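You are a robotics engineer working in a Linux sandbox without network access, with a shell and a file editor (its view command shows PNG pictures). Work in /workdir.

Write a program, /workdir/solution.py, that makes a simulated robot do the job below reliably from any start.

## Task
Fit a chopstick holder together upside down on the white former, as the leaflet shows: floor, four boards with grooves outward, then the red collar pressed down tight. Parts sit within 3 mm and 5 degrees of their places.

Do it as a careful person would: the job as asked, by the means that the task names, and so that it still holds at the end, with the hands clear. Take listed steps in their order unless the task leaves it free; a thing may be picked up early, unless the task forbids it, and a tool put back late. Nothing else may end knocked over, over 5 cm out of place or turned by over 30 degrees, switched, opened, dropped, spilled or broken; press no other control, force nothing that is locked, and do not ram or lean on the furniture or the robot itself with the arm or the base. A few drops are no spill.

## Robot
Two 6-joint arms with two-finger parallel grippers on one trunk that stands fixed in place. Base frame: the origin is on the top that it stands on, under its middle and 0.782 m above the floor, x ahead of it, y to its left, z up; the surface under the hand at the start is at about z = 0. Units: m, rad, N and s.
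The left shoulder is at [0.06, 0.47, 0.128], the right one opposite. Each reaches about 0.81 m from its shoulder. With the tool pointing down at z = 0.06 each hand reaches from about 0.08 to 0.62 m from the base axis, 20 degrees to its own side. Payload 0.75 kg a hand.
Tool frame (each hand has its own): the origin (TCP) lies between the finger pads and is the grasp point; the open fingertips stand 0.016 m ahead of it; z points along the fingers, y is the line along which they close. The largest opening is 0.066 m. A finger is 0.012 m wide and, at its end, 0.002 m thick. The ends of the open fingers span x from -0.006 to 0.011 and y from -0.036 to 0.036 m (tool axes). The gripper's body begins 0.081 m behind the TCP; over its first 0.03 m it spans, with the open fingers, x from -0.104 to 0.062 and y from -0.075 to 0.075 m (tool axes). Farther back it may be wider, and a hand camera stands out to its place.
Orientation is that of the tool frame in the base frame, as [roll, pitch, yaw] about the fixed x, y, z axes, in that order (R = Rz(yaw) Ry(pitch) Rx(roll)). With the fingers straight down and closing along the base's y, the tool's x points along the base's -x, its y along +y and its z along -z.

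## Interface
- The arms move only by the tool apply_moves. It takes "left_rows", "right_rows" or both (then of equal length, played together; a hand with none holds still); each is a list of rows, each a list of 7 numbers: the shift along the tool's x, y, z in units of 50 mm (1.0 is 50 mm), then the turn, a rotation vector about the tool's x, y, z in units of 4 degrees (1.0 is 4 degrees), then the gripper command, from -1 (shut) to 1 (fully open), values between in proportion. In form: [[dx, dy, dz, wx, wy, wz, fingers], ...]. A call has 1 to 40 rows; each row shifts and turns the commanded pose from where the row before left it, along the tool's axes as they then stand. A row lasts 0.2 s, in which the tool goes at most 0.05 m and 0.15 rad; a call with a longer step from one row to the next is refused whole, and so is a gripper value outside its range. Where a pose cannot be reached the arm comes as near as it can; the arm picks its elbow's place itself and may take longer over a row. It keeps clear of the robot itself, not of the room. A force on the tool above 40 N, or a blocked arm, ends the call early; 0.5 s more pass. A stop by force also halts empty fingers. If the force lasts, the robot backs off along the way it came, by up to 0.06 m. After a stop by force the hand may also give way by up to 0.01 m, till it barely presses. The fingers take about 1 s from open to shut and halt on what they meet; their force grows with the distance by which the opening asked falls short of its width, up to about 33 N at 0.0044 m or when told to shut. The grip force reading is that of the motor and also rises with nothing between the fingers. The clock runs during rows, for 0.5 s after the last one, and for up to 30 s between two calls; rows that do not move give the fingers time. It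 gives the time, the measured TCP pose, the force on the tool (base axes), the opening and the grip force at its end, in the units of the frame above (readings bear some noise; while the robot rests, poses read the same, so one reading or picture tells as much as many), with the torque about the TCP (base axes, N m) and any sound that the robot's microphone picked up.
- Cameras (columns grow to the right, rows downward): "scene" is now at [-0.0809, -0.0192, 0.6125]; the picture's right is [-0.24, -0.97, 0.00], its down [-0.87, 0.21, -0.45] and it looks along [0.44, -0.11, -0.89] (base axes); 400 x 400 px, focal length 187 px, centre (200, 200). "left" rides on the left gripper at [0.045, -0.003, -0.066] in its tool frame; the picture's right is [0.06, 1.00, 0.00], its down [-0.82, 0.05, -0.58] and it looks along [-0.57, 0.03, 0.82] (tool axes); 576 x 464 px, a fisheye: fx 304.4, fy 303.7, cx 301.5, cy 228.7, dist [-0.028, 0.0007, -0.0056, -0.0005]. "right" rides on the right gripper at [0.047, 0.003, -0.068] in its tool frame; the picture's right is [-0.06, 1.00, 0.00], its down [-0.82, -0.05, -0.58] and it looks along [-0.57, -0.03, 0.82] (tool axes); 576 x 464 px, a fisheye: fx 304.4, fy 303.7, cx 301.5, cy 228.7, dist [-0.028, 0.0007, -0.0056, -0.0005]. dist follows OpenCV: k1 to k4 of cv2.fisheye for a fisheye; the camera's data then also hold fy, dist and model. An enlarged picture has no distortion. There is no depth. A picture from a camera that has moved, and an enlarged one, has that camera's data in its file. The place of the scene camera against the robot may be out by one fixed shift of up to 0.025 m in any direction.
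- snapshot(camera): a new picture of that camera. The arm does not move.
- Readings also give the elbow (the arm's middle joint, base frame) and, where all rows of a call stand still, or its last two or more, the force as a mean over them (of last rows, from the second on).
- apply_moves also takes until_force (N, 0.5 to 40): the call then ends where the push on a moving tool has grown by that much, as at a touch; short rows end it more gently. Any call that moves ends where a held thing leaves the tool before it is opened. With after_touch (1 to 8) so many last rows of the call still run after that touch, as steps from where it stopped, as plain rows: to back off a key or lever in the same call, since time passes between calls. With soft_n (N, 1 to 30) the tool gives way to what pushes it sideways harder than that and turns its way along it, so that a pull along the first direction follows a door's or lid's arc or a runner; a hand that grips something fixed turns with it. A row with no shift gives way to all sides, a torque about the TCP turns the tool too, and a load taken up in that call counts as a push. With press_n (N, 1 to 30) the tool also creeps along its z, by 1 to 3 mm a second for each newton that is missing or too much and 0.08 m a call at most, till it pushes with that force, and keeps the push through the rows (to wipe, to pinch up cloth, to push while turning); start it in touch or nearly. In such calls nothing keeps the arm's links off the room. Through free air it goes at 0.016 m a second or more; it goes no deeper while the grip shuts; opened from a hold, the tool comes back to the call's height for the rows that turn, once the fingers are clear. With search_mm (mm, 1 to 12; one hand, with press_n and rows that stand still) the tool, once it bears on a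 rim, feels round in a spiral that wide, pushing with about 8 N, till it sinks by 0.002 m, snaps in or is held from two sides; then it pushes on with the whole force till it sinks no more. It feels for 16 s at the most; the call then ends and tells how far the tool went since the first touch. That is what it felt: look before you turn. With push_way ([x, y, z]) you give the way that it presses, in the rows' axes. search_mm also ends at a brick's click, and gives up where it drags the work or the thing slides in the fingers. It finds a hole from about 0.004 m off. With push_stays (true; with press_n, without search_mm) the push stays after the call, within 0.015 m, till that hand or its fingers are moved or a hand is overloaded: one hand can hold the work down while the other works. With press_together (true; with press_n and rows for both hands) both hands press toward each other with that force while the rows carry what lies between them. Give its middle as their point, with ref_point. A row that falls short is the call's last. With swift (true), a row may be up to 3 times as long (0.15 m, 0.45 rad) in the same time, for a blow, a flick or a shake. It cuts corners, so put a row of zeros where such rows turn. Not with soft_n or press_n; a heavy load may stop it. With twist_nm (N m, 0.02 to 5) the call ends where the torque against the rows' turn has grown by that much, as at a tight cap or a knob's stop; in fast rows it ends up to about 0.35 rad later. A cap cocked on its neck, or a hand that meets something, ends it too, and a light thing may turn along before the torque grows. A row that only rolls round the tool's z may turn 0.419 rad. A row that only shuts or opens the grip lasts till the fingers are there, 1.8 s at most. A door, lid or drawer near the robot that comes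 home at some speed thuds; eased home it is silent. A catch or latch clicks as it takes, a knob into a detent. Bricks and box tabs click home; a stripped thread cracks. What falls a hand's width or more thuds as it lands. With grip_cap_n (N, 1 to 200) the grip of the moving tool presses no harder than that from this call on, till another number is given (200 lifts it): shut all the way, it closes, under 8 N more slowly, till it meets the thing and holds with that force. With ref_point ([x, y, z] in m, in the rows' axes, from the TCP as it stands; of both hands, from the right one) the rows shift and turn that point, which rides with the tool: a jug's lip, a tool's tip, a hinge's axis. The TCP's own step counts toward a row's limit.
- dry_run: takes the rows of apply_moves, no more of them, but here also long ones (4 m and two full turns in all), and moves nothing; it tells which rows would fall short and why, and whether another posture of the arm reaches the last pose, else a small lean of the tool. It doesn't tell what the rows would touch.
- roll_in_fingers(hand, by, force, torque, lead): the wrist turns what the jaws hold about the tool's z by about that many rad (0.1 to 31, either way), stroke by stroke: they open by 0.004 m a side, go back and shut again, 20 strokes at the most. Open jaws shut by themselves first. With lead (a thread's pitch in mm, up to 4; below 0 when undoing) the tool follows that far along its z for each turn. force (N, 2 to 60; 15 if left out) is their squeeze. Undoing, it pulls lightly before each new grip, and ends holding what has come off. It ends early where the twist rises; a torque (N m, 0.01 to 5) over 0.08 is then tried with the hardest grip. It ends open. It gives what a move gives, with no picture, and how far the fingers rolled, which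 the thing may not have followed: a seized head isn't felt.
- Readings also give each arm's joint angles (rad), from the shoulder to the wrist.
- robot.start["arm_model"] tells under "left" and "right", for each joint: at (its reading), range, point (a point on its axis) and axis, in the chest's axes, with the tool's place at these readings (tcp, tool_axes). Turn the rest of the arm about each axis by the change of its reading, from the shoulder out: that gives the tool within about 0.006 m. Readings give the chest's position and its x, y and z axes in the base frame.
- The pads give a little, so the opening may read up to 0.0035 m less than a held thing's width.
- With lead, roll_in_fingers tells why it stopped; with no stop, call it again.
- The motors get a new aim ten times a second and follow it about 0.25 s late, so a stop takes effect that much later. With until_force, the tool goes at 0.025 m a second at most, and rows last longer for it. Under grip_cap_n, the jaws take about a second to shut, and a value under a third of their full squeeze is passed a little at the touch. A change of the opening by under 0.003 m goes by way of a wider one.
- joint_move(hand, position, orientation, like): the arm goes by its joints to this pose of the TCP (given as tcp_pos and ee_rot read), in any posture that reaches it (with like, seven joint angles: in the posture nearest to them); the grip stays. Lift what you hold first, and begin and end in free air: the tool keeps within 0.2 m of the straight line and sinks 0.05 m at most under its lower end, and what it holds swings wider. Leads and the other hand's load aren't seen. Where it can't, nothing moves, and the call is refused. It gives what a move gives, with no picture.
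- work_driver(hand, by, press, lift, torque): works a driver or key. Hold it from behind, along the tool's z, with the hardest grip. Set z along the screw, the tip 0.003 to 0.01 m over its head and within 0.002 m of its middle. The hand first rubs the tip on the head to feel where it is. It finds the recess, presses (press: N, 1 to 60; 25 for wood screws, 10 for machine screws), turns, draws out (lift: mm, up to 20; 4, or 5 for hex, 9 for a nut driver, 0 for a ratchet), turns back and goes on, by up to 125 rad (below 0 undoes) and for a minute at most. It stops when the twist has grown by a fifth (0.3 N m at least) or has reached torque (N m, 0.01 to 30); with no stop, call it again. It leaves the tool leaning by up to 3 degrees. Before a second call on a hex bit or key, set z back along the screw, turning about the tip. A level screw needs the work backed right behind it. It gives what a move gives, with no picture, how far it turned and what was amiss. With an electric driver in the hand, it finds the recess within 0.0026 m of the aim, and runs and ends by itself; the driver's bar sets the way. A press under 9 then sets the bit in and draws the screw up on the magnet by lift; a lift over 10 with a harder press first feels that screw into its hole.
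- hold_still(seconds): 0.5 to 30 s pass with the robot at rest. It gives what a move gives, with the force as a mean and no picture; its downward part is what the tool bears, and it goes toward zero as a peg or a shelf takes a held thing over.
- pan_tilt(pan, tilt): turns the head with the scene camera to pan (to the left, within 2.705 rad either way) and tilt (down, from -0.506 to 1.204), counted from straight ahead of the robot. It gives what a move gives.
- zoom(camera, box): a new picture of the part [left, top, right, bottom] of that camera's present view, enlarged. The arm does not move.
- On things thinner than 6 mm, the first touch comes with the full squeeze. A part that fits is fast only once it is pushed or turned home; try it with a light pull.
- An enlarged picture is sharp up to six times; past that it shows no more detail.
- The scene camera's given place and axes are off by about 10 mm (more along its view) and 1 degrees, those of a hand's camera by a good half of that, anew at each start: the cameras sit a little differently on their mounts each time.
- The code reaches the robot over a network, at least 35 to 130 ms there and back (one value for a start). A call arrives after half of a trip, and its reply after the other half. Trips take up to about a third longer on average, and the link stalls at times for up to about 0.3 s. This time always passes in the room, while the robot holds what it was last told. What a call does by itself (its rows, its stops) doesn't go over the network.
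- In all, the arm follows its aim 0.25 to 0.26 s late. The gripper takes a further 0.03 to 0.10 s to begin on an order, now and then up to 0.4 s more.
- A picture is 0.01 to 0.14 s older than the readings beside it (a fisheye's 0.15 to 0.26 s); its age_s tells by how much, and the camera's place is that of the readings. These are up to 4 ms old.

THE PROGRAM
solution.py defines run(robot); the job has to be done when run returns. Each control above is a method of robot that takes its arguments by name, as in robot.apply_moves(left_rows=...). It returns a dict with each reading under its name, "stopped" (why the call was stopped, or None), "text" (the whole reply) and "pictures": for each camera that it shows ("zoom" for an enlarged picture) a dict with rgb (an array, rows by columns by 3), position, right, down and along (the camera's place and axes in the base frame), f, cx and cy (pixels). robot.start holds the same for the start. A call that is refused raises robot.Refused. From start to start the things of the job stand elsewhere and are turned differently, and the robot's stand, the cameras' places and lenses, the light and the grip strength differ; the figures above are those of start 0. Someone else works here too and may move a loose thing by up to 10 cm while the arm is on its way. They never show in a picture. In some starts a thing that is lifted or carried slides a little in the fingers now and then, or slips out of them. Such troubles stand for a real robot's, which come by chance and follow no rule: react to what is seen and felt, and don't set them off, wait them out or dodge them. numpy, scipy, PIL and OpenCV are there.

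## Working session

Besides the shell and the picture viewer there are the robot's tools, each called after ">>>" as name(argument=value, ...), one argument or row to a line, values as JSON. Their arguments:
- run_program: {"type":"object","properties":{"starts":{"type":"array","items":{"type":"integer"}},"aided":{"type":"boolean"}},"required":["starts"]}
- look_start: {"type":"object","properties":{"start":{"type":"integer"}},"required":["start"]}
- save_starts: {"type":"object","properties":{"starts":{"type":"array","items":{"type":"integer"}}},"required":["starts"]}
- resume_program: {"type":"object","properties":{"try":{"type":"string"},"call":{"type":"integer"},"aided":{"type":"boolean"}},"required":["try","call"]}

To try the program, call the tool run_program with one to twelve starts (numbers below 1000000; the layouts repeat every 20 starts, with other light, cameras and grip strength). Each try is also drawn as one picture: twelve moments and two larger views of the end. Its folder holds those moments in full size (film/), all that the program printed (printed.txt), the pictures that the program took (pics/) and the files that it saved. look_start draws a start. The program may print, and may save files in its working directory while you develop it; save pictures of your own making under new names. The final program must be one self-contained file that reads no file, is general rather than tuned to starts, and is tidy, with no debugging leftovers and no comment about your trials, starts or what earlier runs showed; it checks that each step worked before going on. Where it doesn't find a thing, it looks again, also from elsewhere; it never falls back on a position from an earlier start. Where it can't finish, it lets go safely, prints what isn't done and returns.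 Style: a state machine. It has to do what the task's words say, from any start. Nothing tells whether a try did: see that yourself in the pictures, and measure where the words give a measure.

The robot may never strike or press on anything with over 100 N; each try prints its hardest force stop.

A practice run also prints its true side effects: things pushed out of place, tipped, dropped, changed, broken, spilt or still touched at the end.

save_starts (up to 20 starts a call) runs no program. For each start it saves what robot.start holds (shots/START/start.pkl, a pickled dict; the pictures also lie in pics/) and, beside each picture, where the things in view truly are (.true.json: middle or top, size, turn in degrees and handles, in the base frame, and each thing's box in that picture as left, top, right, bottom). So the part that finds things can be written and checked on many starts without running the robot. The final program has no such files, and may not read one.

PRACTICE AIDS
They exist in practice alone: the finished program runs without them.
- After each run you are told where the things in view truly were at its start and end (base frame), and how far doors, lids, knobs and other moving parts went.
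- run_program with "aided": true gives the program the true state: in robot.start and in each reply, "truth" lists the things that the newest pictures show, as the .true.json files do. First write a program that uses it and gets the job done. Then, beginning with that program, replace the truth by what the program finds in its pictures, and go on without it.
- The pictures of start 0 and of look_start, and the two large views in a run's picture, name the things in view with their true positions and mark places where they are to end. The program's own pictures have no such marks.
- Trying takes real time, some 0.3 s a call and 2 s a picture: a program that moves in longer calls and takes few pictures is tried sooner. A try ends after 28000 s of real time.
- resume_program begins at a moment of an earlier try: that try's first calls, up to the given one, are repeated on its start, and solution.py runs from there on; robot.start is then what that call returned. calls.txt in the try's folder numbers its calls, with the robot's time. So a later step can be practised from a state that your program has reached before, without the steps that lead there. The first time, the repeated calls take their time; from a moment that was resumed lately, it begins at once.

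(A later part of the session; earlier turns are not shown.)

```bash
cd /workdir; cat src/70_job.py | sed -n 1,520p
```

```text
# ---------------------------------------------------------------- the job

PARKED = {"left": shift(0.27, 0.40, 0.27) @ DOWN, "right": shift(0.30, -0.50, 0.27) @ DOWN}
BENCH_SPOTS = [(0.29, y, 0.03) for y in (0.13, -0.13, -0.37)]
SEARCH_SPOTS = [np.array([x, y, 0.02]) for y in (-0.07, -0.25, -0.42, 0.1, 0.26) for x in (0.42, 0.24)]
CALIBRATION_VIEWS = {  # distance from the former; yaw, lean and side lean of the tool in degrees
    "right": [(0.13, 0, 0, 0), (0.11, 90, 10, 0), (0.11, 180, 0, 0), (0.13, 0, 30, 0), (0.13, 0, 0, 35),
              (0.11, -90, 0, 0)],
    "left": [(0.20, -70, 45, 0), (0.23, -90, 55, 0), (0.22, 0, 10, -50), (0.25, 135, -62, 0)]}
HAND_OVER_STAGES = [shift(x, y, z) @ turn("z", yaw * DEG) for z in (0.055, 0.1, 0.15)
                    for yaw in (140, 165, 115, 90) for x, y in ((0.21, 0), (0.21, -0.04), (0.25, 0))]
REVIEW_EYES = [(0, 0, 0.268), (-0.02, -0.03, 0.26)]
MOST_TROUBLES = 20
MOST_STATES = 200
PRESS_FORCES = (4, 4.5, 6, 8, 11, 15, 20, 28)


class State(Enum):
    CALIBRATE = auto()
    SURVEY = auto()
    PICK = auto()
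    PUSH_FREE = auto()
    HAND_OVER = auto()
    PLACE_FLOOR = auto()
    PLACE_BOARD = auto()
    PLACE_COLLAR = auto()
    REVIEW = auto()
    LEAN_BOARD = auto()
    GAUGE_COLLAR = auto()
    PRESS_COLLAR = auto()
    RECOVER = auto()
    FINISH = auto()


class Job:
    """Each state is the method of its name, which returns the next state or raises Trouble."""

    def __init__(self, robot):
        self.rig = Rig(robot)
        self.left, self.right = self.arms = [self.rig.arms[hand] for hand in HANDS]
        self.faults = (Trouble, robot.Refused)
        self.steps = leaflet_steps()
        self.floor, *self.boards, self.collar = self.steps
        self.former = self.former_seen = None
        self.calibrated = set()
        self.loose, self.racks, self.failed, self.doubted = [], [], [], []
        self.first_views = self.last_views = None
        self.dropped = False
        self.retries = 0

    def run(self):
        state, troubles = State.CALIBRATE, 0
        for _ in range(MOST_STATES):
            if state is State.FINISH or troubles > MOST_TROUBLES:
                break
            try:
                state = getattr(self, state.name.lower())()
            except self.faults as trouble:
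                print(f"Trouble in {state.name}: {trouble}")
                state, troubles = State.RECOVER, troubles + getattr(trouble, "weight", 1)
        self.finish()

    # ------------------------------------------------------------ what is known

    @property
    def step(self):
        """The first place on the former that is still empty."""
        return next((step for step in self.steps if step.seen is None), None)

    def other(self, arm):
        return self.left if arm is self.right else self.right

    def found(self, kind):
        return [part for part in self.loose if part.kind is kind]

    def assembly(self, former=None, but=None):
        """The former and the parts on it, as (shape, pose)."""
        former = self.former if former is None else former
        return [(FORMER, former)] + [(step.kind.shape, former @ step.seen) for step in self.steps
                                     if step.seen is not None and step is not but]

    def obstacles(self, but=None):
        return (self.assembly() + [(RACK, T) for T in self.racks]
                + [(part.kind.shape, part.pose) for part in self.loose if part is not but])

    # ------------------------------------------------------------ looking

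    def park(self, *arms):
        for arm in arms:
            if arm.off(PARKED[arm.name], HAND.points) > 0.03:
                arm.travel(PARKED[arm.name])

    def hand_view(self, arm, points, margin=0.1):
        return self.rig.mask_fingers(self.rig.look(arm.name, points, margin))

    def view_from(self, arm, eye, points):
        """A picture of the points from this place, between the open fingers; None if out of reach."""
        way = (eye - points.mean(0)) / norm(eye - points.mean(0))
        camera = shift(*eye) @ turn("y", np.arctan2(way[0], way[2])) @ turn("x", -np.arcsin(way[1]))
        tool = turn("y", 20 * DEG) @ DOWN @ shift(*-self.rig.calibration.mount(arm.name)[:3, 3])
        goals = [camera @ turn("z", yaw_of(self.former) + k * np.pi / 2) @ tool for k in range(4)]
        goals = [goal for goal in goals if arm.reaches(goal) and apart(arm.raised(goal), goal) < 5 * MM
                 and HAND.gap(goal, self.rig.body) > 10 * MM]
        if not goals:
            return None
        self.park(self.other(arm))
        arm.fingers = WIDEST
        arm.travel(min(goals, key=lambda goal: abs(arm.joints_for(goal) - arm.joints)[5]))
        return self.hand_view(arm, points, 0.03)

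    def close_views(self, spot):
        """Pictures of a place on the bench by the nearer hand: from the head's side, then from above."""
        toward_head = self.rig.calibration.mount("scene")[:3, 3] - spot
        for way in (toward_head / norm(toward_head), np.array([0, 0, 1])):
            for arm in self.arms[::1 if spot[1] > 0 else -1]:
                view = self.view_from(arm, spot + way * (0.265 - spot[2]) / way[2], spot + square(115, 0))
                if view:
                    yield view
                    break

    def find_former(self):
        self.park(*self.arms)
        for spot in sorted(BENCH_SPOTS, key=lambda spot: abs(spot[1] - BENCH_SPOTS[1][1])):
            view = self.rig.look("scene", spot, 0.31)
            for T in view.scan(FORMER, np.eye(4), np.arange(-45, 45, 10) * DEG):
                parts = self.assembly(T)[1:]
                fit = view.find(FORMER, T, spread(6, [1, 1, 6]), parts)
                if fit.support > 0.75:
                    view = self.rig.look("scene", apply(fit.pose, FORMER.points), 0.02)
                    fit = view.find(FORMER, fit.pose, spread(4, 1.5), parts)
                    self.former = shift(*fit.pose[:2, 3]) @ turn("z", yaw_of(fit.pose))
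                    return fit
        raise Trouble("the former is not to be seen")

    def looks_like(self, kind, fit):
        """Whether the colours inside the outline suit this kind of part."""
        if kind is COLLAR_KIND:
            red, green, _ = np.median(fit.view.colours(apply(fit.pose, square(39, 18))), axis=0)
            return red > 1.55 * green
        if kind is FLOOR_KIND:
            face = fit.view.colours(apply(fit.pose, np.r_[circle(9, 5), circle(17, 5)])).mean(1)
            hole = fit.view.colours(apply(fit.pose, circle(2, 5))).mean(1)
            tone = np.median(face)
            return np.mean(np.abs(face - tone) < 0.15 * tone) > 0.8 and np.abs(hole - tone).max() > 0.2 * tone
        red, green, blue = fit.view.colours(apply(fit.pose, block([0], (-15, 0, 15), (48, 66, 84, 100)))).T
        return np.mean((red > 1.55 * blue) & (green > 1.15 * blue)) > 0.6

    def right_way_round(self, kind, fit):
        """The fitted pose, with a board's grooves on the side where the picture has them."""
        T, half_turn = fit.pose, turn("z", np.pi)
        if not kind.is_board:
            return T
        if apply(inv(T), fit.view.pose[:3, 3])[0] < 0:
            T = T @ half_turn
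        return T if fit.view.shows_lines(kind.shape, T, self.assembly()) else T @ half_turn

    def is_taken(self, shape, T):
        """Whether something known is in the way of a part with this pose."""
        middle = apply(T, shape.middle)
        return any(norm(apply(P, other.middle) - middle) < (8 if COLLAR in (shape, other) else 20) * MM
                   for other, P in self.obstacles() if other not in (FORMER, RACK))

    def is_scenery(self, shape, T):
        """Whether the head sees this place as it was before anything was moved."""
        points = apply(T, shape.middle + 0.8 * (shape.points[::5] - shape.middle))
        unchanged = np.zeros(len(points), bool)
        for first, last in zip(self.first_views, self.last_views):
            change = np.abs(np.log(first.colours(points) / last.colours(points))).max(1)
            unchanged |= first.free(first.project(points)) & (change < 0.08)
        for other, P in self.obstacles():
            unchanged &= ~other.hides(apply(inv(P), points), (inv(P) @ self.last_views[0].pose)[:3, 3])
        return unchanged.mean() > 0.8

    def note(self, kind, fit):
        """Keep a fit as a loose part if it is good and no other kind of board suits the picture better."""
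        rival = {NARROW: WIDE, WIDE: NARROW}.get(kind.shape)
        if fit.support < 0.72 or self.is_taken(kind.shape, fit.pose) or not self.looks_like(kind, fit):
            return False
        if rival and fit.view.find(rival, fit.pose, spread(5, 3), self.obstacles()).support > fit.support:
            return False
        T = self.right_way_round(kind, fit)
        odd = tilt_of(T) > 8 * DEG or abs(T[2, 3] - kind.rest[2, 3]) > 10 * MM
        self.loose.append(Loose(kind, T, odd))
        if kind.is_board and not odd and apart(T, self.former) > 0.08:
            self.racks = [P for P in self.racks if apart(P, T) > 0.02] + [T]
        return True

    def search_trays(self, kind, view):
        """Note the parts of this kind that the head's picture shows resting in the usual way."""
        shape = kind.shape
        sigma = spread([5, 5, 2], [4, 4, 7] if kind is COLLAR_KIND else [1, 1, 7])
        yaws = np.arange(0, 360 / kind.symmetry, 9 if kind is COLLAR_KIND else 15) * DEG
        fits = [view.find(shape, T, sigma) for T in view.scan(shape, kind.rest, yaws, 6)
                if not self.is_taken(shape, T)]
        for fit in sorted(fits, key=lambda fit: -fit.support):
            if (fit.support > 0.62 and not self.is_taken(shape, fit.pose) and self.looks_like(kind, fit)
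                    and not any(apart(fit.pose, T) < 0.02 for T in self.doubted)):
                close = self.rig.look("scene", apply(fit.pose, shape.points), 0.03)
                self.note(kind, close.find(shape, fit.pose, spread(2, 2), self.obstacles()))

    def search_bench(self, kind):
        """Look from near by for a part in any posture: where the head sees new edges, then all over."""
        shape, spots = kind.shape, []
        for view, first in zip(self.last_views, self.first_views):
            if self.dropped:
                view.ignore_edges_of(first)
        guesses = sorted((guess for view in self.last_views for guess in view.sweep(shape)), key=lambda g: -g[0])
        for spot in [apply(T, shape.middle) for _, T in guesses]:
            if len(spots) < 4 and all(norm(spot - other) > 0.06 for other in spots):
                spots.append(spot)
        for view in (view for spot in spots + SEARCH_SPOTS for view in self.close_views(spot)):
            others = self.obstacles()
            fits = [view.find(shape, T, spread(7, 9), others) for _, T in view.sweep(shape)]
            for fit in sorted(fits, key=lambda fit: -fit.support):
                if (fit.shown > 0.33 and apply(fit.pose, shape.points)[:, 2].min() > -6 * MM
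                        and not (self.dropped and self.is_scenery(shape, fit.pose)) and self.note(kind, fit)):
                    return

    def sight(self, arm, shape, T, sigma, others):
        fit = self.hand_view(arm, apply(T, shape.points)).find(shape, T, sigma, others)
        if fit.support < 0.62:
            raise Trouble("the part is not where it was")
        return fit

    def measure_load(self, arm, view=None):
        """See how the part sits in the fingers now."""
        load = arm.load
        view = view or self.hand_view(arm, apply(arm.load_pose, load.shape.points))
        tool, pinch = self.rig.tool_in(view), apply(inv(load.in_hand), FINGERTIP)
        fits = [view.find(load.shape, tool @ load.in_hand, sigma, self.assembly(), pinch)
                for sigma in (spread(1, 1.5), spread([4, 1, 4], [3, 7, 3]))]
        fit = fits[1] if fits[1].support > fits[0].support + 0.03 else fits[0]
        if fit.support < 0.7:
            fit = best([fit] + [view.find(load.shape, shift(z=-slide * MM) @ tool @ load.in_hand,
                                          spread([6, 1.5, 6], [5, 12, 5]), self.assembly(), pinch)
                                for slide in (0, 12, 24, 36)])
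        if fit.support < 0.55:
            raise Trouble("the part is not where it was in the fingers")
        load.in_hand = inv(tool) @ fit.pose

    def locate(self, arm):
        """The former as this hand sees it now; the load is measured in the same picture."""
        points = np.r_[apply(arm.load_pose, arm.load.shape.points),
                       apply(self.former, np.r_[square(47, 22), square(25, 114)])]
        view = self.hand_view(arm, points, 0.05)
        self.measure_load(arm, view)
        fit = view.find(FORMER, self.former, spread(1.5, [0.3, 0.3, 0.6]),
                        self.assembly()[1:] + [(arm.load.shape, arm.load_pose)])
        if not fit.information.any():
            return self.former_seen
        if fit.support < 0.5:
            raise Trouble("the former is not where it was")
        self.former_seen = fit.pose
        return fit.pose

    # ------------------------------------------------------------ gripping and setting down

    def has_room(self, arm, opening, tools, others, gap):
        """Whether the hand reaches these poses and keeps clear of the bench and the others there."""
        return (arm.reaches(*tools) and apply(tools[0], np.concatenate(HAND.pieces[2:]))[:, 2].min() > 0.02
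                and all(hand_shape(opening).gap(tool, others + self.rig.body) > gap for tool in tools))

    def exchange(self, kind, held, others):
        """Where and how the other hand could take over a board that is held like this, or None."""
        for hold in kind.holds:
            if hold.hand == held.hand or HAND.gap(held.tool, [(HAND, hold.tool)]) < 3 * MM:
                continue
            if not (hold.can_place or hold.hand == "left" and self.exchange(kind, hold, others)):
                continue
            for stage in HAND_OVER_STAGES:
                T = stage @ turn("z", np.pi * (hold if hold.hand == "left" else held).behind)
                if kind.shape.gap(T, others) > 15 * MM and all(
                        self.has_room(self.rig.arms[h.hand], h.opening, [T @ h.tool, shift(z=0.04) @ T @ h.tool],
                                      others, 5 * MM) for h in (hold, held)):
                    return T, hold
        return None

    def ways_to_take(self, part):
        """The grips that an arm can get on the part without touching anything else, best first."""
        kind, others = part.kind, self.obstacles(part)
        poses = [part.pose @ turn("z", 2 * np.pi * k / kind.symmetry) for k in range(kind.symmetry)]
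        poses.sort(key=lambda T: abs(wrap(yaw_of(T) + 110 * DEG)))
        lowest = apply(part.pose, np.concatenate(kind.shape.pieces))[:, 2].min()
        for hold, T in ((hold, T) for hold in kind.holds for T in poses):
            tool = T @ hold.tool
            if part.odd and apply(tool, finger_shape(0).pieces[0])[:, 2].min() < lowest - 2 * MM:
                continue
            if (tool[2, 2] < -0.35 and abs(tool[2, 1]) < 0.6
                    and self.has_room(self.rig.arms[hold.hand], hold.opening,
                                      [shift(z=z) @ tool for z in (0, 0.015, 0.03, 0.05)], others, -0.5 * MM)
                    and (hold.can_place or self.exchange(kind, hold, others))):
                yield hold, T

    def ways_to_push(self, part):
        """Pushes along the part's own axes as (merit, arm, first and last pose); tipping it is best."""
        shape, others = part.kind.shape, self.obstacles(part)
        points, middle = apply(part.pose, shape.points), apply(part.pose, shape.middle)
        height = max(points[:, 2].min() + 2 * MM, middle[2] + 0.15 * np.ptp(points[:, 2]) - 2 * MM)
        for axis, side, arm in product(range(3), (1, -1), self.arms):
            way = side * part.pose[:3, axis] * (1, 1, 0)
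            if norm(way) < 0.6:
                continue
            way /= norm(way)
            back = ((points[points[:, 2] > height - 3 * MM] - middle) @ way).min() - 15 * MM
            merit = (min(shape.gap(shift(*way * 0.035) @ part.pose, others), 0.03)
                     + 0.04 * (axis == np.ptp(shape.points, axis=0).argmin()))
            for yaw in np.arctan2(way[1], way[0]) + np.arange(4) * np.pi / 2:
                tools = [shift(*middle[:2] + way[:2] * s, height) @ turn("z", yaw) @ fingers_at((0, 0, 0), 0)
                         for s in (back, back + 0.04)]
                if self.has_room(arm, 0, tools, others, 1 * MM):
                    yield merit, arm, *tools

    @staticmethod
    def stand_off(part, hold):
        """The shift from the grip to where the fingertips are just clear of the part."""
        tool = part.pose @ hold.tool
        depth = apply(part.pose, part.kind.shape.points)[:, 2].max() - apply(tool, FINGERTIP)[2]
        if part.odd:
            return shift(*-tool[:3, 2] * (np.clip(depth, 0, 0.015) + 0.008))
        return shift(z=np.clip(depth, 0, 0.05) + 0.008)

    def hover(self, arm, part, hold, others):
        """Go above the grip and look at the part from there; false if it is the other way round."""
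        arm.fingers = hold.opening
        arm.travel(shift(z=0.037) @ self.stand_off(part, hold) @ part.pose @ hold.tool)
        fit = self.sight(arm, part.kind.shape, part.pose, spread(7, 6 if part.odd else [2.5, 2.5, 4]), others)
        part.pose = self.right_way_round(part.kind, fit)
        return alike(part.pose, fit.pose)

    def take(self, arm, part, hold, others):
        """Come down on the part by sight and grip it."""
        shape, T, stand_off = part.kind.shape, part.pose, self.stand_off(part, hold)
        for _ in range(3):
            goal = stand_off @ T @ hold.tool
            arm.move(shift(z=max(0, arm.pose[2, 3] - goal[2, 3])) @ goal, goal, step=12 * MM)
            arm.settle(goal)
            T = self.sight(arm, shape, T, spread(2, 1.5), others).pose
            if arm.off(stand_off @ T @ hold.tool, [FINGERTIP]) < 2 * MM:
                break
        arm.move(T @ hold.tool, step=6 * MM)
        arm.settle(T @ hold.tool, tries=4)
        T = self.sight(arm, shape, T, spread(2, 1.5), others).pose
        if apart(arm.pose, T @ hold.tool) > 3.5 * MM:
            raise Trouble("the fingers did not get round the part")
        in_hand = inv(arm.pose) @ T
        arm.grip(0)
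        if not -4.5 * MM < arm.opening - hold.width < 2.5 * MM:
            arm.grip(hold.opening)
            raise Trouble("the fingers did not shut on the part")
        arm.load = Load(shape, hold, in_hand, T)

    @staticmethod
    def let_go(arm):
        arm.grip(arm.load.hold.opening)
        arm.load = None
        arm.rise(0.03, 8 * MM)

    def withdraw(self, arm):
        """Open the hand and take it away from a board that the other one holds."""
        arm.load = None
        arm.grip(WIDEST)
        arm.move(arm.pose @ shift(z=-0.05), step=10 * MM)
        arm.move(shift(y=0.08 if arm is self.left else -0.08, z=0.04) @ arm.pose)
        self.park(arm)

    def transport(self, arm, T):
        """Carry an upright load straight to a pose where the way is free, else over the top."""
        load, goal, others = arm.load, arm.holding(T), self.obstacles()
        if tilt_of(arm.load_pose) < 20 * DEG and all(
                min(HAND.gap(P, others), load.shape.gap(P @ load.in_hand, others)) > 10 * MM
                for P in arm.line(arm.pose, goal, 0.015)):
            arm.take_aim()
            arm.move(goal)
        else:
            arm.travel(goal)

    def align(self, arm, place, points):
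        """Bring the load to a place in the former's frame by sight; returns the former as last seen."""
        former = self.locate(arm)
        for allowed in (0.9, 1.1, 1.4, 1.8, 2.2):
            arm.bring(former @ place, points)
            former = self.locate(arm)
            if arm.off(arm.holding(former @ place), apply(arm.load.in_hand, points)) < allowed * MM:
                return former
        raise Trouble("the part would not line up with its place")

    def set_upright(self, arm, place):
        """Stand the board on the former's plate and let go once it is seen to be down and plumb."""
        miss = np.ones(6)
        for slack in (1, 1, 1.3, 1.6, 2):
            if miss[2] > 3 * MM:
                former = self.align(arm, place @ shift(0.5 * MM, 0, 0.014), BOARD_ENDS)
            else:
                arm.bring(former @ place @ shift(z=0.004), BOARD_ENDS)
            arm.carry(former @ place @ shift(-0.3 * MM, 0, -1.5 * MM), step=2 * MM)
            former = self.locate(arm)
            miss = to_twist(inv(former @ place) @ arm.load_pose)
            if (np.abs(miss) < slack * spread([2, 1.2, 1.5], [1, 0.9, 2])).all():
                seen = inv(former) @ arm.load_pose
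                self.let_go(arm)
                return seen
        raise Trouble("the board would not stand")

    def next_for_load(self, arm):
        if not arm.load.hold.can_place:
            return State.HAND_OVER
        return {FLOOR: State.PLACE_FLOOR, COLLAR: State.PLACE_COLLAR}.get(arm.load.shape, State.PLACE_BOARD)

    # ------------------------------------------------------------ the states

    def calibrate(self):
        rig, calibration = self.rig, self.rig.calibration
        fit = self.find_former()
        if not self.calibrated:
            calibration.set_former(self.former)
            rig.learn("former", fit)
        for arm in (arm for arm in (self.right, self.left) if arm not in self.calibrated):
            count = 0
            for distance, yaw, lean, side in CALIBRATION_VIEWS[arm.name]:
                goal = arm.raised(shift(*apply(self.former, (0, 0, 0.08))) @ turn("z", yaw * DEG)
                                  @ turn("x", side * DEG) @ turn("y", -lean * DEG) @ DOWN
                                  @ shift(0.04, 0, -distance))
                if not arm.reaches(goal):
                    continue
                arm.travel(goal)
                fingers = finger_shape(arm.opening)
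                view = rig.look(arm.name, np.r_[apply(self.former, FORMER.points),
                                                apply(goal, fingers.points)], 0.12)
                if count < 2:
                    fit = view.find(fingers, rig.tool_in(view), spread(7, 1))
                    if fit.support > 0.75:
                        rig.learn("fingers", fit)
                rig.mask_fingers(view)
                guesses = view.scan(FORMER, np.eye(4), yaw_of(self.former) + np.arange(-12, 13, 6) * DEG, 2)
                fit = best(view.find(FORMER, T, spread(7, [3, 3, 4])) for T in guesses + [self.former])
                if fit.support > 0.75:
                    rig.learn("former", fit)
                    self.former, count = calibration.former, count + 1
            if count < 2:
                raise Trouble(f"the {arm.name} hand's camera does not see the former")
            self.calibrated.add(arm)
            self.park(arm)
        return State.SURVEY

    def survey(self):
        """Find the loose parts; if one that is needed next is missing, look for it from near by."""
        needed = [step.kind for step in self.steps if step.seen is None]
        self.park(*self.arms)
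        self.last_views = [self.rig.look("scene", spot, 0.31) for spot in BENCH_SPOTS]
        self.first_views = self.first_views or self.last_views
        self.loose = []
        for kind, view in product(dict.fromkeys(needed), self.last_views):
            if len(self.found(kind)) < needed.count(kind):
                self.search_trays(kind, view)
        if len(self.found(needed[0])) < needed.count(needed[0]):
            self.search_bench(needed[0])
        if not self.found(needed[0]):
            raise Trouble(f"the {self.step.name} is not to be seen", weight=5)
        return State.PICK

    def pick(self):
        parts = self.found(self.step.kind)
        if not parts:
            return State.SURVEY
        parts = [part for part in parts if part.odd] or parts
        ways = [(part, *way) for part in parts for way in islice(self.ways_to_take(part), 1 + len(self.failed))]
        if not ways or parts[0].odd and len(self.failed) > 2:
            return State.PUSH_FREE

        def rank(way):
            part, hold, T = way
            failures = sum(alike(T @ hold.tool, tool) for tool in self.failed) // (1 if part.odd else 2)
            return failures, part.kind.holds.index(hold), T[0, 3]

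        part, hold, T = min(ways, key=rank)
        arm, others = self.rig.arms[hold.hand], self.obstacles(part)
        self.failed.append(T @ hold.tool)
        self.park(self.other(arm))
        part.pose = T
        self.doubted.append(T)
        if not self.hover(arm, part, hold, others):
            return State.PICK
        self.take(arm, part, hold, others)
        self.loose.remove(part)
        self.failed, self.doubted, self.retries = [], [], 0
        arm.rise(0.045, 8 * MM)
        self.measure_load(arm)
        return self.next_for_load(arm)

    def push_free(self):
        """Tip or slide a part that no hand can grip toward open space, with shut fingertips."""
        part = max(self.found(self.step.kind), key=lambda part: part.odd)
        push = max(self.ways_to_push(part), key=lambda push: push[0], default=None)
        if not push:
            raise Trouble(f"no hand can get at the {self.step.name}", weight=4)
        _, arm, begin, end = push
        self.failed = []
        self.park(self.other(arm))
        arm.grip(0.5 * MM)
        arm.travel(shift(z=0.025) @ begin)
        arm.settle(shift(z=0.025) @ begin)
        arm.move(begin, end, step=4 * MM)
        raise Trouble(f"the {self.step.name} could not be gripped and was pushed aside")

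    def hand_over(self):
        """Pass a board that cannot be placed as it is held to the other hand."""
        giver, taker = self.arms if self.left.load else self.arms[::-1]
        kind = self.step.kind
        for _ in range(3):
            held = replace(giver.load.hold, tool=inv(giver.load.in_hand))
            stage, hold = self.exchange(kind, held, self.obstacles()) or (None, None)
            if not hold:
                raise Trouble("there is no room to pass the board on")
            if alike(giver.load_pose, stage) and tilt_of(giver.load_pose) < 3 * DEG:
                break
            self.transport(giver, stage)
            self.measure_load(giver)
        part = Loose(kind, giver.load_pose, taker is self.left)
```

```bash
cd /workdir; cat src/70_job.py | sed -n 520,760p; cat src/60_parts.py
```

```text
        part = Loose(kind, giver.load_pose, taker is self.left)
        others = [(finger_shape(giver.opening), giver.pose)]
        if not self.hover(taker, part, hold, others):
            raise Trouble("the board's grooves are on its other side")
        self.take(taker, part, hold, others)
        self.withdraw(giver)
        self.measure_load(taker)
        if taker is self.left and self.retries:
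            self.retries = 0
            return State.REVIEW
        return self.next_for_load(taker)

    def place_floor(self):
        arm, step = self.right, self.step
        arm.travel(arm.holding(self.former @ shift(z=0.03) @ step.seat))
        former = self.align(arm, shift(z=0.009) @ step.seat, [(0, 0, 0)])
        fingertips = apply(inv(arm.load.in_hand), finger_shape(0).pieces[0])[:, 2].min()
        arm.carry(former @ shift(z=max(0, 0.5 * MM - fingertips)) @ step.seat, step=3 * MM)
        seen = inv(self.locate(arm)) @ arm.load_pose
        if norm(seen[:2, 3]) > 1.8 * MM:
            raise Trouble("the floor's hole is not over the pin")
        self.let_go(arm)
        step.seen = step.seat
        return State.REVIEW

    def place_board(self):
        """Carry the board round the former to its side and stand it in the slot."""
        arm, step = self.right, self.step
        held = inv(self.former) @ arm.load_pose
        begin, end = ((np.arctan2(T[1, 3], T[0, 3]) - np.pi / 4) % (2 * np.pi) + np.pi / 4
                      for T in (held, step.seat))
        begin = np.clip(begin, 80 * DEG, 380 * DEG)
        orbit = [self.former @ beside_former(azimuth, 0.095, 0.05) @ turn("y", -14 * DEG)
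                 for azimuth in np.linspace(begin, end, int(abs(begin - end) / 0.22) + 2)]
        place = beside_former(end, 32.7 * MM) @ turn("y", -0.6 * DEG)
        if norm(held[:2, 3]) > 0.08:
            self.transport(arm, pose(arm.load_pose[:3, :3], orbit[0][:3, 3]))
        arm.carry(pose(arm.load_pose[:3, :3], orbit[0][:3, 3]), *orbit)
        self.measure_load(arm)
        arm.carry(self.former @ place @ shift(0.012, 0, 0.024), step=10 * MM)
        step.seen = self.set_upright(arm, place)
        for board in self.boards:
            board.pushes = 0
        return State.REVIEW

    def place_collar(self):
        """Slide the collar down over the boards; its dipped side first draws in any that stand off."""
        arm, step = self.right, self.collar
        x, y = sum(board.seat[:2, 0] * board.stands_off for board in self.boards)

        def at(offset, z, dip):
            return (shift(x * offset * MM, y * offset * MM, z * MM)
                    @ from_twist(np.array([0, 0, 0, -y, x, 0]) * dip * DEG) @ pose(step.seat[:3, :3]))

        arm.travel(arm.holding(self.former @ at(0, 158, 0)))
        former = self.align(arm, at(6, 148, 9), [(0, 0, 0)])
        arm.bring(former @ at(6, 135, 9), [(0, 0, 0)])
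        arm.carry(former @ at(-1.5, 135, 9), former @ at(-1.5, 128, 4), step=2 * MM)
        for place in (at(-1, 122, 0), at(0, 110, 0), at(0, 85, 0), at(0, 68, 0)):
            arm.carry(former @ place, step=3 * MM)
            former = self.locate(arm)
            seen = inv(former) @ arm.load_pose
            if seen[2, 3] > place[2, 3] + 5 * MM or tilt_of(seen) > 5 * DEG:
                self.put_down(arm)
                raise Trouble("the collar caught on a board")
        arm.carry(former @ shift(z=2 * MM) @ step.seat, step=2 * MM)
        self.let_go(arm)
        step.seen = step.seat
        return State.REVIEW

    def review(self):
        """Look down on the former and see where each part is; that decides what comes next."""
        unseen = [step for step in self.steps if step.seen is not None or step is self.step and self.dropped]
        if self.floor in unseen and self.boards[0] in unseen:
            unseen.remove(self.floor)
        for eye in REVIEW_EYES:
            view = self.view_from(self.right, apply(self.former, eye), apply(self.former, square(58, 130)))
            fit = view and view.find(FORMER, self.former, spread([1.2, 1.2, 0.5], [0.2, 0.2, 0.6]),
                                     self.assembly()[1:])
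            if not fit or fit.support < 0.45:
                raise Trouble("the former is not where it was")
            self.former_seen = fit.pose if apart(fit.pose, self.former) < 4 * MM else self.former
            unseen = [step for step in unseen if not self.sees_in_place(view, step)]
            if not unseen:
                break
        for step in unseen:
            step.seen, step.pushes = None, 0
        self.dropped = bool(unseen)
        if self.collar.seen is None and self.board_to_lean():
            return State.LEAN_BOARD
        if self.left.load:
            return State.HAND_OVER
        return State.SURVEY if self.dropped else State.PICK if self.step else State.GAUGE_COLLAR

    def sees_in_place(self, view, step):
        """Note the part's pose if the picture shows it in its place, or so that a push gets it there."""
        shape, seat = step.kind.shape, self.former_seen @ step.seat
        others = self.assembly(self.former_seen, but=step)
        if step.kind.is_board:
            fit = best(view.find(shape, seat @ turn("y", lean * DEG), spread([0.4, 1.5, 1], [0.5, 2, 0.7]),
                                 others, (0, 0, 0)) for lean in (0, 3, 9, 15, 21))
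        elif step is self.collar:
            fit = best(view.find(shape, shift(z=z * MM) @ seat, spread([0.7, 0.7, 4], 2), others) for z in (0, 10))
        else:
            fit = view.find(shape, seat, spread([0.8, 0.8, 1.5], 3), others)
        miss = to_twist(inv(seat) @ fit.pose)
        limits = spread([3, 3, 20], 8) if step is self.collar else spread(3, [4, 25 if step.kind.is_board else 4, 4])
        red, _, blue = np.median(view.colours(apply(fit.pose, step.kind.top)), axis=0)
        if fit.support < 0.62 or red < 1.4 * blue or (np.abs(miss) > limits).any():
            return False
        step.seen = step.seat @ from_twist(miss)
        return True

    def board_to_lean(self):
        """A board that stands off, wide ones first; one that keeps standing upright is left to the collar."""
        for board, opposite in zip(self.boards[::-1], (self.boards[k] for k in (2, 3, 0, 1))):
            if board.stands_off and board.pushes < (8 if board.miss[4] > 4.5 * DEG or opposite.stands_off else 3):
                return board
        return None

    def lean_board(self):
        """Push the board against the former with shut fingertips, and leave it slowly."""
        arm, board = self.right, self.board_to_lean()
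        board.pushes += 1

        def at(lean):
            edge = apply(self.former_seen @ board.seat @ turn("y", lean), (BOARD_THICKNESS / 2, 0, 0.109))
            return shift(*edge) @ turn("z", yaw_of(self.former @ board.seat)) @ fingers_at((10.2, 0, -8), 0)

        lean = board.miss[4]
        arm.grip(0.5 * MM)
        arm.travel(at(lean + 5 * DEG))
        arm.settle(at(lean + 5 * DEG), within=1 * MM)
        arm.move(*map(at, np.linspace(lean + 2 * DEG, -0.8 * DEG, 4)), step=1 * MM, rest=2)
        arm.move(at(1.3 * DEG), step=0.25 * MM)
        arm.move(at(5 * DEG), step=0.7 * MM)
        arm.move(shift(z=0.04) @ at(8 * DEG))
        return State.REVIEW

    def gauge_collar(self):
        """Measure the collar's height from the side; it is pressed, harder each time, till it is tight."""
        arm, collar, seen = self.right, self.collar, []
        for azimuth in (250, 290):
            goal = self.former @ turn("z", azimuth * DEG) @ fingers_at((130, 0, 155), 35)
            if not arm.reaches(goal):
                continue
            arm.travel(goal)
            view = self.hand_view(arm, apply(self.former, FORMER.points), 0.03)
            former = view.find(FORMER, self.former, spread(2, [0.4, 0.4, 0.6]), self.assembly()[1:])
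            fit = view.find(COLLAR, former.pose @ collar.seat, spread([0.01, 0.01, 4], 1.5),
                            self.assembly(former.pose, but=collar))
            if min(former.support, fit.support) > 0.6:
                seen.append(to_twist(inv(former.pose @ collar.seat) @ fit.pose))
        if not seen:
            raise Trouble("the collar is not to be seen from the side")
        collar.seen = collar.seat @ from_twist(np.mean(seen, axis=0))
        tight = collar.pushes > 0 and collar.seated and collar.miss[2] < 0.5 * MM
        return State.FINISH if tight or collar.pushes == len(PRESS_FORCES) else State.PRESS_COLLAR

    def press_collar(self):
        """Straddle the boards with the open fingers and press on both sides of the collar at once."""
        arm, collar = self.right, self.collar
        yaw, force = (270, 180)[collar.pushes % 2] * DEG, PRESS_FORCES[collar.pushes]
        collar.pushes += 1
        touch = (self.former @ shift(z=collar.seen[2, 3] + COLLAR_HEIGHT) @ turn("z", yaw)
                 @ fingers_at((0, 0, 0), 0))
        arm.travel(shift(z=0.06) @ touch)
        arm.settle(shift(z=0.06) @ touch)
        arm.move(shift(z=0.007) @ touch, step=6 * MM, rest=8)
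        idle = arm.reading("ft_force")[2]
        for _ in range(40):
            arm.send([shift(z=-1 * MM) @ arm.aim], rest=6)
            if arm.reading("ft_force")[2] - idle > force:
                break
        arm.move(shift(z=0.07) @ touch, step=6 * MM)
        return State.REVIEW

    def recover(self):
        """Find out what the hands still hold, get them into free air, and go on from there."""
        for arm in self.arms:
            if arm.load and arm.opening < arm.load.hold.width - 8 * MM:
                arm.load, self.dropped = None, True
        self.retries += 1
        for arm, other in (self.arms, self.arms[::-1]):
            if other.load and apart(arm.pose, other.pose) < 0.12:
                self.withdraw(arm)
        for arm in sorted(self.arms, key=lambda arm: -arm.pose[2, 3]):
            if not arm.load:
                self.park(arm)
                arm.grip(WIDEST)
        if len(self.calibrated) < 2:
            return State.CALIBRATE
        for arm in (arm for arm in self.arms if arm.load):
            if self.retries > (4 if self.step.kind.is_board else 2):
                self.put_down(arm)
                break
            arm.rise(0.03, 5 * MM)
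            self.measure_load(arm)
            return State.HAND_OVER if self.step.kind.is_board and self.retries > 1 else self.next_for_load(arm)
        self.find_former()
        self.loose = []
        return State.REVIEW

    def put_down(self, arm):
        """Put the load back where it was taken; a board that was passed over goes on the ledge."""
        load = arm.load
        self.retries = 0
        place = load.origin
        if arm is self.right and load.shape in (NARROW, WIDE) and tilt_of(place) < 30 * DEG:
            place = self.former @ beside_former(-np.pi / 2, 57 * MM)
        arm.travel(arm.holding(shift(z=0.03) @ place))
        arm.bring(shift(z=0.022) @ place, [(0, 0, 0)])
        arm.carry(place, step=4 * MM)
        self.let_go(arm)

    def finish(self):
        for arm in (self.right, self.left):
            for action in (self.put_down, self.let_go, self.park, self.park):
                try:
                    if arm.load or action == self.park:
                        action(arm)
                except self.faults as trouble:
                    print(f"Trouble while clearing the {arm.name} hand: {trouble}")
        undone = [step.name for step in self.steps if not step.seated]
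        print(f"Not in place: {', '.join(undone)}." if undone else "The holder is fitted together.")


def run(robot):
    Job(robot).run()


# ---------------------------------------------------------------- where parts rest, belong and are held

def fingers_at(point, lean, camera_side=1):
    """The tool with its fingertips at a point (mm), leaning toward +x, its camera on side +x or -x."""
    return (shift(*np.array(point) * MM) @ turn("y", lean * DEG) @ turn("z", np.pi * (camera_side > 0))
            @ DOWN @ shift(*-FINGERTIP))


@dataclass(eq=False)
class Hold:
    """A way for a hand to grip a part: the tool's pose in the part's frame and its width there."""
    hand: str
    tool: np.ndarray
    width: float
    can_place: bool = True
    behind: bool = False

    @property
    def opening(self):
        return min(WIDEST, self.width + 22 * MM)


@dataclass(eq=False)
class Kind:
    """A kind of part."""
    shape: Shape
    symmetry: int  # how many yaws leave it the same
    rest: np.ndarray  # its height on the tray
    top: np.ndarray  # points that show from above when it is in its place
    holds: list  # best first

    @property
    def is_board(self):
        return self.symmetry == 1


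@dataclass(eq=False)
class Loose:
    """A part that is not in its place yet."""
    kind: Kind
    pose: np.ndarray
    odd: bool


@dataclass(eq=False)
class Load:
    """A part in a hand: its pose there, and where it was taken."""
    shape: Shape
    hold: Hold
    in_hand: np.ndarray
    origin: np.ndarray


@dataclass(eq=False)
class Step:
    """A place on the former, and where the part in it was last seen (both in the former's frame)."""
    name: str
    kind: Kind
    seat: np.ndarray
    seen: np.ndarray = None
    pushes: int = 0

    @property
    def miss(self):
        """The twist from the seat to the part, about the part's middle."""
        middle = shift(*self.kind.shape.middle)
        return to_twist(inv(self.seat @ middle) @ self.seen @ middle)

    @property
    def stands_off(self):
        """Whether a board is there but does not lean on the former."""
        return self.seen is not None and self.miss[4] > 1.3 * DEG

    @property
    def seated(self):
        return self.seen is not None and norm(self.miss[:3]) < 3 * MM and norm(self.miss[3:]) < 5 * DEG


def board_kind(shape):
    def holds(hand, x, z, lean, side):
        width = 2 * (shape.points[:, 1].max() - TAPER * z * MM)
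        return [Hold(hand, turn("z", np.pi * behind) @ fingers_at((x, 0, z), lean, side), width,
                     lean < 10 and not behind, behind) for behind in (False, True)]

    def from_a_face(hand, z):
        leans = [(62, -1), (80, -1), (45, -1), (62, 1), (90, 1), (100, -1), (45, 1), (110, 1), (120, -1)]
        return [hold for lean, side in leans
                for hold in holds(hand, 5 * abs(np.cos(lean * DEG)) - 2.9, z, lean, side)]

    tops, tops_from_behind = zip(*(holds("right", x, z, lean, 1)
                                   for x, z, lean in ((3, 96, 6), (2, 101, 5), (1.5, 106, 4), (1, 110, 4))))
    return Kind(shape, 1, shift(z=TRAY_TOP), block([0], (-9, -3, 3, 9), [109]),
                [*tops, *holds("left", -5, 73, 62, -1), *from_a_face("left", 75),
                 *tops_from_behind, *from_a_face("right", 96), *from_a_face("right", 108)])


FLOOR_KIND = Kind(FLOOR, 4, shift(z=PEDESTAL_TOP), circle(15, 5), [
    Hold("right", fingers_at((x, 0, 5 * np.sin(lean * DEG) - depth), lean), 48 * MM)
    for x, depth in ((0, 4), (0, 1.2), (14, 1.2)) for lean in (20, 35, 8, 48)])
COLLAR_KIND = Kind(COLLAR, 2, shift(z=TRAY_TOP), square(39, 18), [
    Hold("right", fingers_at((x, 0, 3), lean), 21.6 * MM) for x, lean in ((61, 0), (60, 20), (64, -15))])
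NARROW_KIND = board_kind(NARROW)
WIDE_KIND = board_kind(WIDE)

BOARD_ENDS = np.array([[0, 0, 0], [0, 0, 0.1]])
COLLAR_BOTTOM = 61.6 * MM  # where it has wedged the boards tight


def beside_former(azimuth, radius, z=PLATE_TOP):
    """An upright board in the former's frame, grooves outward."""
    return turn("z", azimuth) @ shift(radius, 0, z)


def leaflet_steps():
    boards = [("right narrow", NARROW_KIND, 270), ("left narrow", NARROW_KIND, 90),
              ("near wide", WIDE_KIND, 180), ("far wide", WIDE_KIND, 360)]
    return ([Step("floor", FLOOR_KIND, shift(z=FORMER_TOP) @ turn("z", -np.pi / 2))]
            + [Step(f"{name} board", kind, beside_former(azimuth * DEG, 32.3 * MM) @ turn("y", -TAPER))
               for name, kind, azimuth in boards]
            + [Step("collar", COLLAR_KIND, shift(z=COLLAR_BOTTOM) @ turn("z", -np.pi / 2))])
```

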